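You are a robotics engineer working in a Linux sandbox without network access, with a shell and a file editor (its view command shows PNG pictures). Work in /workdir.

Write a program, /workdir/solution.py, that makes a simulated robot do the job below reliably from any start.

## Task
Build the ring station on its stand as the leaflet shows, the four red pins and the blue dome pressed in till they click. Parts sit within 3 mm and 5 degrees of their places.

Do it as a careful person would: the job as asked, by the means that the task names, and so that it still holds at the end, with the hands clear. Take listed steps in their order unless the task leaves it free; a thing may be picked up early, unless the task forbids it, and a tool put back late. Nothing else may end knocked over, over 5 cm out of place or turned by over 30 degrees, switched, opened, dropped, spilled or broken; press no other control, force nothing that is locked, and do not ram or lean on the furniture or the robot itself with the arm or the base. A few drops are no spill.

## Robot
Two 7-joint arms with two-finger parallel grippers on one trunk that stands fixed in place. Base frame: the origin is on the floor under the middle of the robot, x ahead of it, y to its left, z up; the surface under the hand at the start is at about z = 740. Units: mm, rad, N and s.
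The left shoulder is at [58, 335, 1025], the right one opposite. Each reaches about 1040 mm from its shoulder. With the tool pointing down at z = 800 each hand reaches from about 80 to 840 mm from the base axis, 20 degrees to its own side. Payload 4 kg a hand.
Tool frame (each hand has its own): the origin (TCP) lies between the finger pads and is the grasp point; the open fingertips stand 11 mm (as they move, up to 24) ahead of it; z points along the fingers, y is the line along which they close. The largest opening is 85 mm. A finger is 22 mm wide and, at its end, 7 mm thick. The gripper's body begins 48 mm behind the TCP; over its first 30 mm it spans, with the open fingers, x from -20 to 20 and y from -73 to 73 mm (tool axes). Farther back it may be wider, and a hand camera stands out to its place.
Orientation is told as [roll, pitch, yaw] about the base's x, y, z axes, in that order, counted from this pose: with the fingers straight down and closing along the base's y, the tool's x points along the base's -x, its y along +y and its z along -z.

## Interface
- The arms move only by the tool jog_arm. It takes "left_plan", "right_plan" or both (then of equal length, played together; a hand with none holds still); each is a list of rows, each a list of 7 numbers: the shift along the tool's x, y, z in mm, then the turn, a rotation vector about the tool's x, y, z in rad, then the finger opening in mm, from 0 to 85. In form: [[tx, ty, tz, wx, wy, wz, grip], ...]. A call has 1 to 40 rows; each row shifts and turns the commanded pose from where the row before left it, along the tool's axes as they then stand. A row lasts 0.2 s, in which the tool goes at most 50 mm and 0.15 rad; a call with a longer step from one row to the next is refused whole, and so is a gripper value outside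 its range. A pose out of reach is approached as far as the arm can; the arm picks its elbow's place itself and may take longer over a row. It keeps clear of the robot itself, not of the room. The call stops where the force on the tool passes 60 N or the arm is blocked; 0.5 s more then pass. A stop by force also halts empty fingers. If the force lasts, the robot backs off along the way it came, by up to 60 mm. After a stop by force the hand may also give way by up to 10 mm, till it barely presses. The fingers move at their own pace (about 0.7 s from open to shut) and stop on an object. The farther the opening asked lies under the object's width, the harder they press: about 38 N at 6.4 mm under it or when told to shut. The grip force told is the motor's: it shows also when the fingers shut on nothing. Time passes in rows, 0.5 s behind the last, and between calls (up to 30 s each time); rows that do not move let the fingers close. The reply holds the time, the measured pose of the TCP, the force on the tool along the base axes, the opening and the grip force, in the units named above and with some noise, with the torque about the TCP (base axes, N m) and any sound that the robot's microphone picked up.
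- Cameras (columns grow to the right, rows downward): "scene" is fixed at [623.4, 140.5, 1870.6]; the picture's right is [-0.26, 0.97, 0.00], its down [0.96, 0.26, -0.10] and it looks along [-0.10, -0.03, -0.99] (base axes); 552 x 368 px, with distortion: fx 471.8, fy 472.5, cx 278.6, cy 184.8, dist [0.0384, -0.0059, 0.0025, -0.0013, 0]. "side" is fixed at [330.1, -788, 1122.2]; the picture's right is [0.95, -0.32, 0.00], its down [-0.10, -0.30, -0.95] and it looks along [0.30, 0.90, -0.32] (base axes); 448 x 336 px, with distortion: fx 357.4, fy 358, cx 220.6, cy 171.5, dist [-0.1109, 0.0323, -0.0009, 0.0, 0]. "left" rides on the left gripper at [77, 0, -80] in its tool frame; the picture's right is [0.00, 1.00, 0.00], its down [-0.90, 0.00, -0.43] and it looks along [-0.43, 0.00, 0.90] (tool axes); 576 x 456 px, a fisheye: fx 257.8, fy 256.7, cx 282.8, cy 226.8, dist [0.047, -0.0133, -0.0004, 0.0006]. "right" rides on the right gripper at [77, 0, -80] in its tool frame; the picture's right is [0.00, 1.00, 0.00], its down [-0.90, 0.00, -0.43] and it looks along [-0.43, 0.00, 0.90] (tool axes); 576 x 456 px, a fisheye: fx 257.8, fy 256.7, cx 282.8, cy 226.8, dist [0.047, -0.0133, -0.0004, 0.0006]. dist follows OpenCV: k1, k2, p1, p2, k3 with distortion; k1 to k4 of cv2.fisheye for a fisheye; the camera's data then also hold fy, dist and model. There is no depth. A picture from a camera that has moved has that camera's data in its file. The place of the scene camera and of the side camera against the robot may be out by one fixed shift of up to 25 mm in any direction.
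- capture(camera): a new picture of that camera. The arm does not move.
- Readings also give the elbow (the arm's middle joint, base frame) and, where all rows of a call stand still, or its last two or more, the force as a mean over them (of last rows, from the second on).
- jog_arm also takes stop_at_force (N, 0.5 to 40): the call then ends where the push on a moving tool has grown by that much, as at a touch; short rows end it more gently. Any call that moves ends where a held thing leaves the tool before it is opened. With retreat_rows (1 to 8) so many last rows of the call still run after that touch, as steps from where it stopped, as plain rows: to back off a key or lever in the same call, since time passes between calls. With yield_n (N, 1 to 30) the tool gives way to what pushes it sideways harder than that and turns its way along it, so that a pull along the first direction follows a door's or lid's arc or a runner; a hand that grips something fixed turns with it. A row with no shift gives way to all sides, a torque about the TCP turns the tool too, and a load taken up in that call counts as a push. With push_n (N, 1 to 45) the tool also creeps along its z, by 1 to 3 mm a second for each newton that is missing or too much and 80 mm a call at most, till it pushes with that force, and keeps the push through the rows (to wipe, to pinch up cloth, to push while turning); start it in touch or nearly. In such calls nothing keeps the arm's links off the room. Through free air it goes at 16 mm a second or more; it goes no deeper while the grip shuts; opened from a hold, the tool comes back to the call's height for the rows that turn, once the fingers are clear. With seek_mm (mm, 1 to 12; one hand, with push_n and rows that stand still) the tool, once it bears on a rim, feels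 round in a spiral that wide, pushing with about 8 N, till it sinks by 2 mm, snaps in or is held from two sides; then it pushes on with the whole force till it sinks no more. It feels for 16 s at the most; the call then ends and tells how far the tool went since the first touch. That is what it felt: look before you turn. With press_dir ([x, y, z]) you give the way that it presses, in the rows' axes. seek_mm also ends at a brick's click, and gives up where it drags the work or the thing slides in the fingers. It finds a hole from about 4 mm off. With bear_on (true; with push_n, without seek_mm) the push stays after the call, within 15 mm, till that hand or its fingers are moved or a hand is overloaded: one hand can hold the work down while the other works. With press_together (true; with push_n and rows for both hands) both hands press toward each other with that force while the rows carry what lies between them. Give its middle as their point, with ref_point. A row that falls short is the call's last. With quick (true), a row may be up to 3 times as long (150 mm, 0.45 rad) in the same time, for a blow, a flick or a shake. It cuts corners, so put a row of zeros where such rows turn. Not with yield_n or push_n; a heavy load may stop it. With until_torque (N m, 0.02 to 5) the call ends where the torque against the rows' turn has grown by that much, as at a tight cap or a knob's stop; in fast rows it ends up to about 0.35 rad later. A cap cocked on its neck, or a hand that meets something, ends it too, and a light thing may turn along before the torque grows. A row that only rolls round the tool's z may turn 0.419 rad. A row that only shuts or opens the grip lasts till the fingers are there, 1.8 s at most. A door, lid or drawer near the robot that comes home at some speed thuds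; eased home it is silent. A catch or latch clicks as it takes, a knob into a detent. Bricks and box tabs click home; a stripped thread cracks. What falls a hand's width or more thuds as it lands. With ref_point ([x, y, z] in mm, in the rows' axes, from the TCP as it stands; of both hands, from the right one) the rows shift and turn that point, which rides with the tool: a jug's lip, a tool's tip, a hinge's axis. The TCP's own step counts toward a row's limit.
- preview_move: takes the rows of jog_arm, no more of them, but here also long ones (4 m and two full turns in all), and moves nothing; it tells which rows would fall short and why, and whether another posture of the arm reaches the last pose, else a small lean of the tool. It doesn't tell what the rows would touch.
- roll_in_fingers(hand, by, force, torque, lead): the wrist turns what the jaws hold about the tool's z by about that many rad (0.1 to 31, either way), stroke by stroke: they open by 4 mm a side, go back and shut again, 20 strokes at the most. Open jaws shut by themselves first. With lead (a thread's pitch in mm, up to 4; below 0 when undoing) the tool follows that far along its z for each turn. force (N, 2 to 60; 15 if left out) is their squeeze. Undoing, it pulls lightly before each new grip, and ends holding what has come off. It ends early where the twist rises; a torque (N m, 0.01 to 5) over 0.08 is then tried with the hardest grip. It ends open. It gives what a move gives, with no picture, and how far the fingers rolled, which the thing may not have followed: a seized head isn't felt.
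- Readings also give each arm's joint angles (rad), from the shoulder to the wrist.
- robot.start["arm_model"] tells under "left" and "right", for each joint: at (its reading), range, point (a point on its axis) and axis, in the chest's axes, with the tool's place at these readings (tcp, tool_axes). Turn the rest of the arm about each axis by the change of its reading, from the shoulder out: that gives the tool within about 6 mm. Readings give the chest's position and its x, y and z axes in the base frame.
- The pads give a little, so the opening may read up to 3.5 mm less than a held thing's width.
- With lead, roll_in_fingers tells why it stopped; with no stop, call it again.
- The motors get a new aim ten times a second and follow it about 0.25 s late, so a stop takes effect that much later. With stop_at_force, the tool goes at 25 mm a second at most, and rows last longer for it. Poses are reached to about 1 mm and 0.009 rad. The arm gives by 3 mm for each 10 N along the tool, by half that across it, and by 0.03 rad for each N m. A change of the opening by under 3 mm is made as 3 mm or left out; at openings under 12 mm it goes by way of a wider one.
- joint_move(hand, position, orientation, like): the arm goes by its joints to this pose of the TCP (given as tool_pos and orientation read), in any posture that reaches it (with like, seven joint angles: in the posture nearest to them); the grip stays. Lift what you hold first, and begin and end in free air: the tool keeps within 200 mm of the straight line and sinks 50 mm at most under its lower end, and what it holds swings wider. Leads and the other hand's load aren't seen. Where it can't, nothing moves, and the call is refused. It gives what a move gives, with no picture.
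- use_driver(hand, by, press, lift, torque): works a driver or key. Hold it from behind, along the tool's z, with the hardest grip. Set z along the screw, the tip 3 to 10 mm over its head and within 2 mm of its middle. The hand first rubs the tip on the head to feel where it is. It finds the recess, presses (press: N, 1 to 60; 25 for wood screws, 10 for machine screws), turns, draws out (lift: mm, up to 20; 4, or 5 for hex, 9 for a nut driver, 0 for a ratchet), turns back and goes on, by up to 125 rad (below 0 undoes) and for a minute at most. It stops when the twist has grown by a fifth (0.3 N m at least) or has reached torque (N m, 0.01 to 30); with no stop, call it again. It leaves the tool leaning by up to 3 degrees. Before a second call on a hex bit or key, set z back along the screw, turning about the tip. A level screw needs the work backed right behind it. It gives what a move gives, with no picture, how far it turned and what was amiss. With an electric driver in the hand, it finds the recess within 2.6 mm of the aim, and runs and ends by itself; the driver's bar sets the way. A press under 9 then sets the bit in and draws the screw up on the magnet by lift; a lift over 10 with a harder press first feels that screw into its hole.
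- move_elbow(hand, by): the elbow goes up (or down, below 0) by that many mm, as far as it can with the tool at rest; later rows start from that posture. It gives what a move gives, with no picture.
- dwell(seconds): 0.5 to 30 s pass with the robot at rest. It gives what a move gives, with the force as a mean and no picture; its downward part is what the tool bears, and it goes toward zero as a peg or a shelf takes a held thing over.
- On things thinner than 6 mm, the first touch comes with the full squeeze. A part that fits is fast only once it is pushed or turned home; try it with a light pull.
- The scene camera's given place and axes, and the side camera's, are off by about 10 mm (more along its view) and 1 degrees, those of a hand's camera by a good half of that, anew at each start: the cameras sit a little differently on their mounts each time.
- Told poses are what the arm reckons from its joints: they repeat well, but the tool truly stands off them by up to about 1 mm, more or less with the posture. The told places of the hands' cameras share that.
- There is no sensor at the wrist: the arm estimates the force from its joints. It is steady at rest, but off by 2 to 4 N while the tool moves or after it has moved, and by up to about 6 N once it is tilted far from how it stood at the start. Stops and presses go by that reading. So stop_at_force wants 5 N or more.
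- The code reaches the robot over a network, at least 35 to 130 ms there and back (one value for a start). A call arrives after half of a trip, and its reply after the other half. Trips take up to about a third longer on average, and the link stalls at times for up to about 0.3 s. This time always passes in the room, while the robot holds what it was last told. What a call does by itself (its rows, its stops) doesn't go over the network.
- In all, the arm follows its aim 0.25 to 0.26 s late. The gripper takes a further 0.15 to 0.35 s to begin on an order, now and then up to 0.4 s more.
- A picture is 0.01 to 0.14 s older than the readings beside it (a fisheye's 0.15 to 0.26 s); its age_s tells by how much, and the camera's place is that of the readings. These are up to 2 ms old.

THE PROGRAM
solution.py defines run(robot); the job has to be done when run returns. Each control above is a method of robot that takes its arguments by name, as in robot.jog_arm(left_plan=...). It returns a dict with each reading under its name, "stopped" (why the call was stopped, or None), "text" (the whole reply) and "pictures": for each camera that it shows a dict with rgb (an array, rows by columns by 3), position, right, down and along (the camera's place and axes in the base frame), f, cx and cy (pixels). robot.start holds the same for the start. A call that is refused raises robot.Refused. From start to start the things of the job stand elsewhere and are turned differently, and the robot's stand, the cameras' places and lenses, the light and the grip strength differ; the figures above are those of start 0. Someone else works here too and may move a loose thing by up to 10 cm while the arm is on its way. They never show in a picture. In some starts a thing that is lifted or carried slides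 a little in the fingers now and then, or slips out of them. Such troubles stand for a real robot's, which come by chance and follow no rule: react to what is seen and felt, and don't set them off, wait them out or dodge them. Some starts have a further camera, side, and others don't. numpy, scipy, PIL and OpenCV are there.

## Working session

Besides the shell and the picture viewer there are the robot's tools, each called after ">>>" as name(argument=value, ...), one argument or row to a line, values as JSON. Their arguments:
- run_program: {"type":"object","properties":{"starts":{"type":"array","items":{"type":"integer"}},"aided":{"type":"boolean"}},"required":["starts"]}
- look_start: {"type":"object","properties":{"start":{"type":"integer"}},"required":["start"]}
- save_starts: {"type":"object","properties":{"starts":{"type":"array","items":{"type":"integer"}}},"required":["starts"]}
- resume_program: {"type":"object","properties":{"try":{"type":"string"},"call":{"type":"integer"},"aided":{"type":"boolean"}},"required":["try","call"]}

Start 0 reads:
t: 0.0
left_tool_pos: [467.8, 276.5, 1088.2]
left_orientation: [0.0, 0.0, 0.0]
left_contact_force: [0.0, 0.0, 0.0]
left_ft_torque: [0.0, 0.0, 0.0]
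left_opening: 85.3
left_gripper_force: 0.0
left_joint angles: [-0.443, 0.333, -0.813, 1.428, 0.241, 1.484, 2.779]
left_elbow: [178.0, 394.0, 1424.0]
right_tool_pos: [446.9, -107.7, 1061.2]
right_orientation: [0.0, 0.0, 0.0]
right_contact_force: [0.0, 0.0, 0.0]
right_ft_torque: [0.0, 0.0, 0.0]
right_opening: 85.3
right_gripper_force: 0.0
right_joint angles: [0.216, 0.367, -0.449, 1.396, 0.157, 1.414, 2.478]
right_elbow: [206.1, -304.0, 1419.1]
chest position: [-0.1, 0.1, 1024.7]
chest axes: [[1.0, -0.0002, 0.0], [0.0002, 1.0, 0.0], [0.0, 0.0, 1.0]]
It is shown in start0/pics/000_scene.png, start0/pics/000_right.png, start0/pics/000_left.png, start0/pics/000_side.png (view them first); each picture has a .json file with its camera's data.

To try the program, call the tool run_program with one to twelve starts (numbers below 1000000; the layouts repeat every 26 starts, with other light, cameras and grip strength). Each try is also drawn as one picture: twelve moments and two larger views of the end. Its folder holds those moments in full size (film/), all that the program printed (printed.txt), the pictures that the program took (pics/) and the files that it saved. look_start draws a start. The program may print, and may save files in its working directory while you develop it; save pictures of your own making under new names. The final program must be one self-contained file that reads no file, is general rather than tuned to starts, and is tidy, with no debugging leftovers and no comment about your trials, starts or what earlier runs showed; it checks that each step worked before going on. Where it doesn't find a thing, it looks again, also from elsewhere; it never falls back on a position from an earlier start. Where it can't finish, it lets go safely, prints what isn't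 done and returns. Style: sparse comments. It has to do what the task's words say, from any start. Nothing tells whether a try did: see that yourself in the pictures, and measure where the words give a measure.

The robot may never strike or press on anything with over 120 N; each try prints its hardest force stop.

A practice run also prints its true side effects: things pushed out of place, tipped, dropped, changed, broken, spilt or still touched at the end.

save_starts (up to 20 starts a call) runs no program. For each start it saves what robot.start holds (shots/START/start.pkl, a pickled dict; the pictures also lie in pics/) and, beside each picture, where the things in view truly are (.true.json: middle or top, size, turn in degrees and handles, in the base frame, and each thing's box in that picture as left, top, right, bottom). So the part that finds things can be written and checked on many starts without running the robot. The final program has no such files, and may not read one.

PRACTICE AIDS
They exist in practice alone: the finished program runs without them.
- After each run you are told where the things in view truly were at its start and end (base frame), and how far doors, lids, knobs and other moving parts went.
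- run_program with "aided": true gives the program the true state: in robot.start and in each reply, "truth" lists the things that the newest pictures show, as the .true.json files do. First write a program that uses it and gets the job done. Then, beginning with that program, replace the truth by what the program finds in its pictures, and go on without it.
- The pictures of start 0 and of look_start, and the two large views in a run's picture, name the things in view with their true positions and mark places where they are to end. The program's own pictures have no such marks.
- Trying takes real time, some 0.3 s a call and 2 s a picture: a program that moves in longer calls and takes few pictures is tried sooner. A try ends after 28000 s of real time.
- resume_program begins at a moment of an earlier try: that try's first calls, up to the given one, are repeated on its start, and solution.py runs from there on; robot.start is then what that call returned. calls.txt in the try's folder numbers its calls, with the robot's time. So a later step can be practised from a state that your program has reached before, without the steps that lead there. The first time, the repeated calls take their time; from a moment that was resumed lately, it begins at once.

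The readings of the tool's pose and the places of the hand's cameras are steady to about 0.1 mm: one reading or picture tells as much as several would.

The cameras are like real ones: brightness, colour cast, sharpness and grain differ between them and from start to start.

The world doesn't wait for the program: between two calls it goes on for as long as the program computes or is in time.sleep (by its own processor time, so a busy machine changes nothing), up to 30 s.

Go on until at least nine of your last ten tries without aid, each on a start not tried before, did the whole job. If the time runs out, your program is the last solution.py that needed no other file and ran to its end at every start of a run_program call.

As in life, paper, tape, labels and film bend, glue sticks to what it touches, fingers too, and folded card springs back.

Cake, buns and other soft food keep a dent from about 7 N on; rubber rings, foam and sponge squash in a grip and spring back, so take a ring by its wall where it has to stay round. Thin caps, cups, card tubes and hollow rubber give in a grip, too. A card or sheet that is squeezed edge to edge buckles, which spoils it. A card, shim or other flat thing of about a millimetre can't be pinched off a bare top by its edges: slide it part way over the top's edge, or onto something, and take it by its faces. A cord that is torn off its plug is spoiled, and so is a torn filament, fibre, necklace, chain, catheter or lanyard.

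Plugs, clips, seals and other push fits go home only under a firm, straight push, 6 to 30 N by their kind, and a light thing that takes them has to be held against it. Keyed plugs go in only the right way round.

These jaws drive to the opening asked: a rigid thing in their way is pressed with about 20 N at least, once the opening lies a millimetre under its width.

```bash
cd /workdir; ls -laR . | head -50; cat start0/pics/*.json; nproc; python3 -c "import cv2, numpy, scipy; print(cv2.__version__, numpy.__version__, scipy.__version__)"
```

```text
.:
total 16
drwxr-xr-x  4 agent agent 4096 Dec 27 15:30 .
drwxr-xr-x 22 root  root  4096 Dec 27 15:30 ..
drwxr-xr-x  2 agent agent 4096 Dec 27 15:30 pics
drwxr-xr-x  3 agent agent 4096 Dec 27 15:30 start0

./pics:
total 8
drwxr-xr-x 2 agent agent 4096 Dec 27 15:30 .
drwxr-xr-x 4 agent agent 4096 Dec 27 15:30 ..

./start0:
total 12
drwxr-xr-x 3 agent agent 4096 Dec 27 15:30 .
drwxr-xr-x 4 agent agent 4096 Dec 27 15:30 ..
drwxr-xr-x 2 agent agent 4096 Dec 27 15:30 pics

./start0/pics:
total 1332
drwxr-xr-x 2 agent agent   4096 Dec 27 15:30 .
drwxr-xr-x 3 agent agent   4096 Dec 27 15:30 ..
-rw-r--r-- 1 agent agent    269 Jan  1  1970 000_left.json
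-rw-r--r-- 1 agent agent 376078 Jan  1  1970 000_left.png
-rw-r--r-- 1 agent agent    270 Jan  1  1970 000_right.json
-rw-r--r-- 1 agent agent 363217 Jan  1  1970 000_right.png
-rw-r--r-- 1 agent agent    273 Jan  1  1970 000_scene.json
-rw-r--r-- 1 agent agent 355465 Jan  1  1970 000_scene.png
-rw-r--r-- 1 agent agent    272 Jan  1  1970 000_side.json
-rw-r--r-- 1 agent agent 239379 Jan  1  1970 000_side.png
{"position": [390.9, 276.1, 1168.1], "right": [-0.0001, 1.0, 0.0023], "down": [0.9027, -0.0009, 0.4303], "along": [0.4303, 0.0021, -0.9027], "f": 257.8, "cx": 282.8, "cy": 226.8, "fy": 256.7, "dist": [0.047, -0.0133, -0.0004, 0.0006], "model": "fisheye", "age_s": 0.19}{"position": [369.9, -107.3, 1140.9], "right": [0.0003, 1.0, 0.0027], "down": [0.9022, -0.0014, 0.4313], "along": [0.4313, 0.0024, -0.9022], "f": 257.8, "cx": 282.8, "cy": 226.8, "fy": 256.7, "dist": [0.047, -0.0133, -0.0004, 0.0006], "model": "fisheye", "age_s": 0.194}{"position": [623.4, 140.5, 1870.6], "right": [-0.26, 0.9656, 0.0], "down": [0.9603, 0.2586, -0.1044], "along": [-0.1008, -0.0271, -0.9945], "f": 471.8, "cx": 278.6, "cy": 184.8, "fy": 472.5, "dist": [0.0384, -0.0059, 0.0025, -0.0013, 0], "model": "radial", "age_s": 0.127}{"position": [330.1, -788.0, 1122.2], "right": [0.9478, -0.3188, 0.0], "down": [-0.1005, -0.2988, -0.949], "along": [0.3026, 0.8995, -0.3152], "f": 357.4, "cx": 220.6, "cy": 171.5, "fy": 358.0, "dist": [-0.1109, 0.0323, -0.0009, 0.0, 0], "model": "radial", "age_s": 0.121}2
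4.12.0 2.3.5 1.16.1
```

View /workdir/start0/pics/000_scene.png

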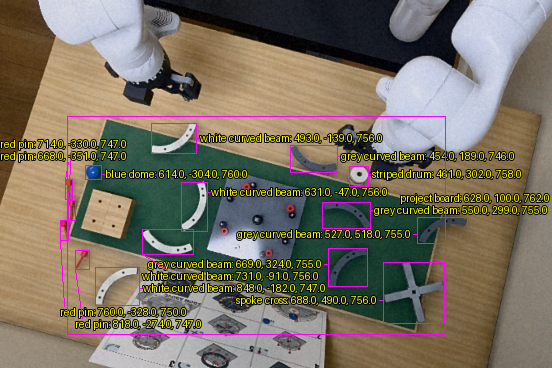

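View /workdir/start0/pics/000_right.png

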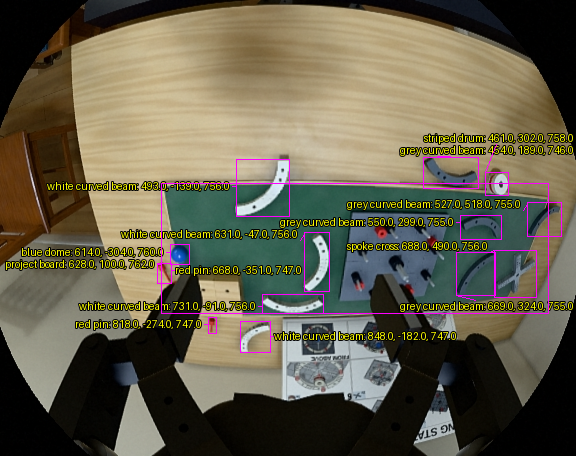

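View /workdir/start0/pics/000_left.png

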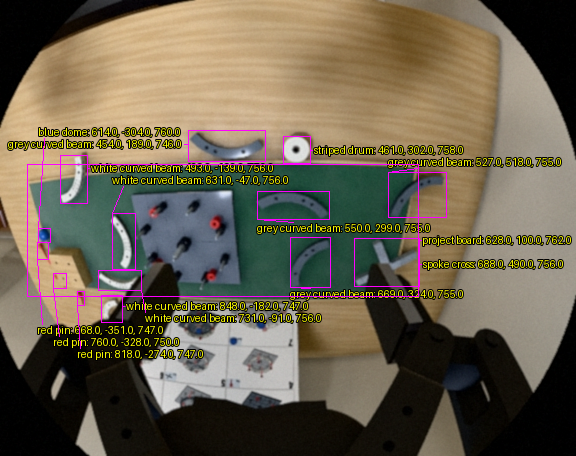

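View /workdir/start0/pics/000_side.png

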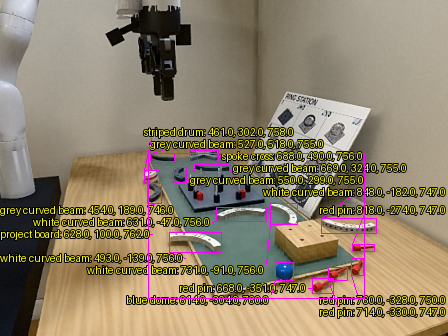

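>>> save_starts(
  starts=[0,1,2,3,4,5,6,7,8,9,10,11,12,13,14,15,16,17,18,19],
)

```text
shots/0: start.pkl, pics/000_scene.true.json, pics/000_right.true.json, pics/000_left.true.json, pics/000_side.true.json
shots/1: start.pkl, pics/000_scene.true.json, pics/000_right.true.json, pics/000_left.true.json, pics/000_side.true.json
shots/2: start.pkl, pics/000_scene.true.json, pics/000_right.true.json, pics/000_left.true.json, pics/000_side.true.json
shots/3: start.pkl, pics/000_scene.true.json, pics/000_right.true.json, pics/000_left.true.json, pics/000_side.true.json
shots/4: start.pkl, pics/000_scene.true.json, pics/000_right.true.json, pics/000_left.true.json, pics/000_side.true.json
shots/5: start.pkl, pics/000_scene.true.json, pics/000_right.true.json, pics/000_left.true.json, pics/000_side.true.json
shots/6: start.pkl, pics/000_scene.true.json, pics/000_right.true.json, pics/000_left.true.json, pics/000_side.true.json
shots/7: start.pkl, pics/000_scene.true.json, pics/000_right.true.json, pics/000_left.true.json, pics/000_side.true.json
shots/8: start.pkl, pics/000_scene.true.json, pics/000_right.true.json, pics/000_left.true.json, pics/000_side.true.json
shots/9: start.pkl, pics/000_scene.true.json, pics/000_right.true.json, pics/000_left.true.json, pics/000_side.true.json
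shots/10: start.pkl, pics/000_scene.true.json, pics/000_right.true.json, pics/000_left.true.json, pics/000_side.true.json
shots/11: start.pkl, pics/000_scene.true.json, pics/000_right.true.json, pics/000_left.true.json, pics/000_side.true.json
shots/12: start.pkl, pics/000_scene.true.json, pics/000_right.true.json, pics/000_left.true.json, pics/000_side.true.json
shots/13: start.pkl, pics/000_scene.true.json, pics/000_right.true.json, pics/000_left.true.json, pics/000_side.true.json
shots/14: start.pkl, pics/000_scene.true.json, pics/000_right.true.json, pics/000_left.true.json, pics/000_side.true.json
shots/15: start.pkl, pics/000_scene.true.json, pics/000_right.true.json, pics/000_left.true.json, pics/000_side.true.json
shots/16: start.pkl, pics/000_scene.true.json, pics/000_right.true.json, pics/000_left.true.json, pics/000_side.true.json
shots/17: start.pkl, pics/000_scene.true.json, pics/000_right.true.json, pics/000_left.true.json, pics/000_side.true.json
shots/18: start.pkl, pics/000_scene.true.json, pics/000_right.true.json, pics/000_left.true.json, pics/000_side.true.json
shots/19: start.pkl, pics/000_scene.true.json, pics/000_right.true.json, pics/000_left.true.json, pics/000_side.true.json
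```

>>> save_starts(
  starts=[20,21,22,23,24,25],
)

```text
shots/20: start.pkl, pics/000_scene.true.json, pics/000_right.true.json, pics/000_left.true.json, pics/000_side.true.json
shots/21: start.pkl, pics/000_scene.true.json, pics/000_right.true.json, pics/000_left.true.json, pics/000_side.true.json
shots/22: start.pkl, pics/000_scene.true.json, pics/000_right.true.json, pics/000_left.true.json, pics/000_side.true.json
shots/23: start.pkl, pics/000_scene.true.json, pics/000_right.true.json, pics/000_left.true.json, pics/000_side.true.json
shots/24: start.pkl, pics/000_scene.true.json, pics/000_right.true.json, pics/000_left.true.json, pics/000_side.true.json
shots/25: start.pkl, pics/000_scene.true.json, pics/000_right.true.json, pics/000_left.true.json, pics/000_side.true.json
```

```bash
cd /workdir; ls -R shots/0; cat shots/0/pics/000_scene.true.json; echo; python3 -c "
import pickle
d=pickle.load(open('shots/0/start.pkl','rb'))
for k,v in d.items():
    if k=='pictures':
        for c,p in v.items(): print(c,{a:(b if a!='rgb' else b.shape) for a,b in p.items()})
    else: print(k,v)
"
```

```text
shots/0:
pics
start.pkl

shots/0/pics:
000_left.json
000_left.png
000_left.true.json
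000_right.json
000_right.png
000_right.true.json
000_scene.json
000_scene.png
000_scene.true.json
000_side.json
000_side.png
000_side.true.json
{"time_s": 0.0, "things": [{"name": "grey curved beam", "centre": [550.0, 299.0, 755.0], "size": [124.0, 36.0, 13.0], "yaw": 80.0, "tilt": 0, "foot_top_z": [749.0, 762.0], "box": [322, 202, 370, 228]}, {"name": "white curved beam", "centre": [848.0, -182.0, 747.0], "size": [124.0, 36.0, 14.0], "yaw": 146.0, "tilt": 0, "foot_top_z": [740.0, 754.0], "box": [95, 267, 139, 305]}, {"name": "grey curved beam", "centre": [454.0, 189.0, 746.0], "size": [124.0, 36.0, 13.0], "yaw": -99.0, "tilt": 0, "foot_top_z": [740.0, 753.0], "box": [290, 145, 337, 172]}, {"name": "white curved beam", "centre": [631.0, -47.0, 756.0], "size": [124.0, 36.0, 14.0], "yaw": -6.0, "tilt": 0, "foot_top_z": [749.0, 763.0], "box": [181, 182, 207, 231]}, {"name": "grey curved beam", "centre": [527.0, 518.0, 755.0], "size": [124.0, 36.0, 13.0], "yaw": 128.0, "tilt": 0, "foot_top_z": [749.0, 762.0], "box": [417, 217, 467, 243]}, {"name": "white curved beam", "centre": [493.0, -139.0, 756.0], "size": [124.0, 36.0, 14.0], "yaw": -43.0, "tilt": 0, "foot_top_z": [749.0, 763.0], "box": [151, 123, 196, 153]}, {"name": "grey curved beam", "centre": [669.0, 324.0, 755.0], "size": [124.0, 36.0, 13.0], "yaw": 149.0, "tilt": 0, "foot_top_z": [749.0, 762.0], "box": [328, 248, 367, 286]}, {"name": "white curved beam", "centre": [731.0, -91.0, 756.0], "size": [124.0, 36.0, 14.0], "yaw": -93.0, "tilt": 0, "foot_top_z": [749.0, 763.0], "box": [142, 229, 193, 254]}, {"name": "spoke cross", "centre": [688.0, 490.0, 756.0], "size": [136.0, 136.0, 14.0], "yaw": 118.0, "tilt": 0, "foot_top_z": [749.0, 763.0], "box": [383, 262, 444, 323]}, {"name": "striped drum", "centre": [461.0, 302.0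, 758.0], "size": [40.0, 40.0, 26.0], "yaw": 73.0, "tilt": 15, "foot_top_z": [739.0, 777.0], "box": [349, 166, 368, 186]}, {"name": "red pin", "centre": [668.0, -351.0, 747.0], "size": [14.0, 14.0, 46.0], "yaw": -74.0, "tilt": 90, "foot_top_z": [739.0, 755.0], "box": [65, 179, 72, 199]}, {"name": "red pin", "centre": [760.0, -328.0, 750.0], "size": [14.0, 14.0, 46.0], "yaw": -59.0, "tilt": 97, "foot_top_z": [738.0, 762.0], "box": [60, 220, 68, 240]}, {"name": "red pin", "centre": [714.0, -330.0, 747.0], "size": [14.0, 14.0, 46.0], "yaw": -73.0, "tilt": 90, "foot_top_z": [739.0, 755.0], "box": [68, 200, 75, 220]}, {"name": "red pin", "centre": [818.0, -274.0, 747.0], "size": [14.0, 14.0, 46.0], "yaw": -102.0, "tilt": 90, "foot_top_z": [739.0, 755.0], "box": [75, 250, 89, 269]}, {"name": "blue dome", "centre": [614.0, -304.0, 760.0], "size": [32.0, 32.0, 23.0], "yaw": 47.0, "tilt": 0, "foot_top_z": [749.0, 772.0], "box": [85, 165, 101, 179]}, {"name": "project board", "centre": [628.0, 100.0, 762.0], "size": [840.0, 300.0, 45.0], "yaw": -90.0, "tilt": 0, "foot_top_z": [740.0, 785.0], "box": [67, 116, 445, 334]}]}
stopped None
text t: 0.0
left_tool_pos: [467.8, 276.5, 1088.2]
left_orientation: [0.0, 0.0, 0.0]
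left_contact_force: [0.0, 0.0, 0.0]
left_ft_torque: [0.0, 0.0, 0.0]
left_opening: 85.3
left_gripper_force: 0.0
left_joint angles: [-0.443, 0.333, -0.813, 1.428, 0.241, 1.484, 2.779]
left_elbow: [178.0, 394.0, 1424.0]
right_tool_pos: [446.9, -107.7, 1061.2]
right_orientation: [0.0, 0.0, 0.0]
right_contact_force: [0.0, 0.0, 0.0]
right_ft_torque: [0.0, 0.0, 0.0]
right_opening: 85.3
right_gripper_force: 0.0
right_joint angles: [0.216, 0.367, -0.449, 1.396, 0.157, 1.414, 2.478]
right_elbow: [206.1, -304.0, 1419.1]
chest position: [-0.1, 0.1, 1024.7]
chest axes: [[1.0, -0.0002, 0.0], [0.0002, 1.0, 0.0], [0.0, 0.0, 1.0]]
t 0.0
left_tool_pos [467.8, 276.5, 1088.2]
left_orientation [0.0, 0.0, 0.0]
left_contact_force [0.0, 0.0, 0.0]
left_ft_torque [0.0, 0.0, 0.0]
left_opening 85.3
left_gripper_force 0.0
left_joint angles [-0.443, 0.333, -0.813, 1.428, 0.241, 1.484, 2.779]
left_elbow [178.0, 394.0, 1424.0]
right_tool_pos [446.9, -107.7, 1061.2]
right_orientation [0.0, 0.0, 0.0]
right_contact_force [0.0, 0.0, 0.0]
right_ft_torque [0.0, 0.0, 0.0]
right_opening 85.3
right_gripper_force 0.0
right_joint angles [0.216, 0.367, -0.449, 1.396, 0.157, 1.414, 2.478]
right_elbow [206.1, -304.0, 1419.1]
chest position [-0.1, 0.1, 1024.7]
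chest axes [[1.0, -0.0002, 0.0], [0.0002, 1.0, 0.0], [0.0, 0.0, 1.0]]
scene {'position': array([ 623.4,  140.5, 1870.6]), 'right': array([-0.26  ,  0.9656,  0.    ]), 'down': array([ 0.9603,  0.2586, -0.1044]), 'along': array([-0.1008, -0.0271, -0.9945]), 'f': 471.8, 'cx': 278.6, 'cy': 184.8, 'fy': 472.5, 'dist': array([ 0.0384, -0.0059,  0.0025, -0.0013,  0.    ]), 'model': 'radial', 'age_s': 0.127, 'rgb': (368, 552, 3)}
right {'position': array([ 369.9, -107.3, 1140.9]), 'right': array([3.0e-04, 1.0e+00, 2.7e-03]), 'down': array([ 0.9022, -0.0014,  0.4313]), 'along': array([ 0.4313,  0.0024, -0.9022]), 'f': 257.8, 'cx': 282.8, 'cy': 226.8, 'fy': 256.7, 'dist': array([ 0.047 , -0.0133, -0.0004,  0.0006]), 'model': 'fisheye', 'age_s': 0.194, 'rgb': (456, 576, 3)}
left {'position': array([ 390.9,  276.1, 1168.1]), 'right': array([-1.0e-04,  1.0e+00,  2.3e-03]), 'down': array([ 9.027e-01, -9.000e-04,  4.303e-01]), 'along': array([ 0.4303,  0.0021, -0.9027]), 'f': 257.8, 'cx': 282.8, 'cy': 226.8, 'fy': 256.7, 'dist': array([ 0.047 , -0.0133, -0.0004,  0.0006]), 'model': 'fisheye', 'age_s': 0.19, 'rgb': (456, 576, 3)}
side {'position': array([ 330.1, -788. , 1122.2]), 'right': array([ 0.9478, -0.3188,  0.    ]), 'down': array([-0.1005, -0.2988, -0.949 ]), 'along': array([ 0.3026,  0.8995, -0.3152]), 'f': 357.4, 'cx': 220.6, 'cy': 171.5, 'fy': 358.0, 'dist': array([-0.1109,  0.0323, -0.0009,  0.    ,  0.    ]), 'model': 'radial', 'age_s': 0.121, 'rgb': (336, 448, 3)}
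arm_model {'left': {'at': [-0.44349, 0.33388, -0.81332, 1.42803, 0.24138, 1.48301, 2.77822], 'range': [[-3.05433, 3.05433], [-2.19911, 2.19911], [-3.05433, 3.05433], [0.03491, 2.53073], [-3.05433, 3.05433], [-2.04204, 2.04204], [-3.05433, 3.05433]], 'point': [[60.0, 330.0, -128.4], [57.7, 334.9, 0.0], [117.2, 370.2, 198.8], [177.4, 393.9, 399.0], [369.4, 314.3, 382.1], [468.0, 276.7, 372.7], [467.8, 276.6, 205.3]], 'axis': [[0.0, 0.0, -1.0], [-0.4291, 0.9033, 0.0], [0.296, 0.1406, 0.9448], [0.3253, 0.9151, -0.2381], [0.9311, -0.354, -0.0885], [0.3554, 0.9347, 0.0], [-0.0007, 0.0003, -1.0]], 'slides': [False, False, False, False, False, False, False], 'tcp': [467.7, 276.6, 63.2], 'tool_axes': [[-1.0, -0.0001, 0.0007], [-0.0001, 1.0, 0.0003], [-0.0007, 0.0003, -1.0]]}, 'right': {'at': [0.2159, 0.36652, -0.44785, 1.39609, 0.1576, 1.41372, 2.47889], 'range': [[-3.05433, 3.05433], [-2.19911, 2.19911], [-3.05433, 3.05433], [0.03491, 2.53073], [-3.05433, 3.05433], [-2.04204, 2.04204], [-3.05433, 3.05433]], 'point': [[60.0, -330.0, -128.4], [61.2, -335.3, 0.0], [136.2, -325.3, 196.4], [206.1, -304.1, 393.8], [364.6, -172.4, 362.3], [447.0, -107.9, 345.8], [447.0, -107.7, 178.4]], 'axis': [[0.0, 0.0, 1.0], [-0.2143, 0.9768, 0.0], [-0.35, -0.0768, -0.9336], [-0.5881, 0.7938, 0.1552], [-0.7789, -0.6075, 0.1558], [-0.615, 0.7885, 0.0001], [-0.0004, -0.0005, 1.0]], 'slides': [False, False, False, False, False, False, False], 'tcp': [447.1, -107.6, 36.3], 'tool_axes': [[-1.0, 0.0003, -0.0004], [0.0003, 1.0, 0.0005], [0.0004, 0.0005, -1.0]]}}
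```

```bash
cd /workdir; mkdir -p v; cat > mont.py <<'E'
import sys,cv2,numpy as np
def mont(files,out,cols,scale=1):
    ims=[cv2.imread(f) for f in files]
    ims=[cv2.resize(i,None,fx=scale,fy=scale,interpolation=cv2.INTER_CUBIC) for i in ims]
    h=max(i.shape[0] for i in ims);w=max(i.shape[1] for i in ims)
    rows=(len(ims)+cols-1)//cols
    M=np.zeros((rows*h,cols*w,3),np.uint8)
    for k,i in enumerate(ims):
        M[(k//cols)*h:(k//cols)*h+i.shape[0],(k%cols)*w:(k%cols)*w+i.shape[1]]=i
        cv2.putText(M,files[k][-30:],((k%cols)*w+3,(k//cols)*h+12),0,0.4,(0,255,255),1)
    cv2.imwrite(out,M)
if __name__=='__main__':
    mont(sys.argv[4:],sys.argv[1],int(sys.argv[2]),float(sys.argv[3]))
E
python3 mont.py v/a.png 1 3 shots/0/pics/000_scene.png
python3 mont.py v/b.png 3 1 $(for i in 1 2 3 4 5 6 7 8 9 10 11 12; do echo shots/$i/pics/000_scene.png; done)
python3 mont.py v/c.png 3 1 $(for i in 13 14 15 16 17 18 19 20 21 22 23 24; do echo shots/$i/pics/000_scene.png; done)
python3 mont.py v/d.png 1 3 shots/0/pics/000_side.png
```

```text
(no output)
```

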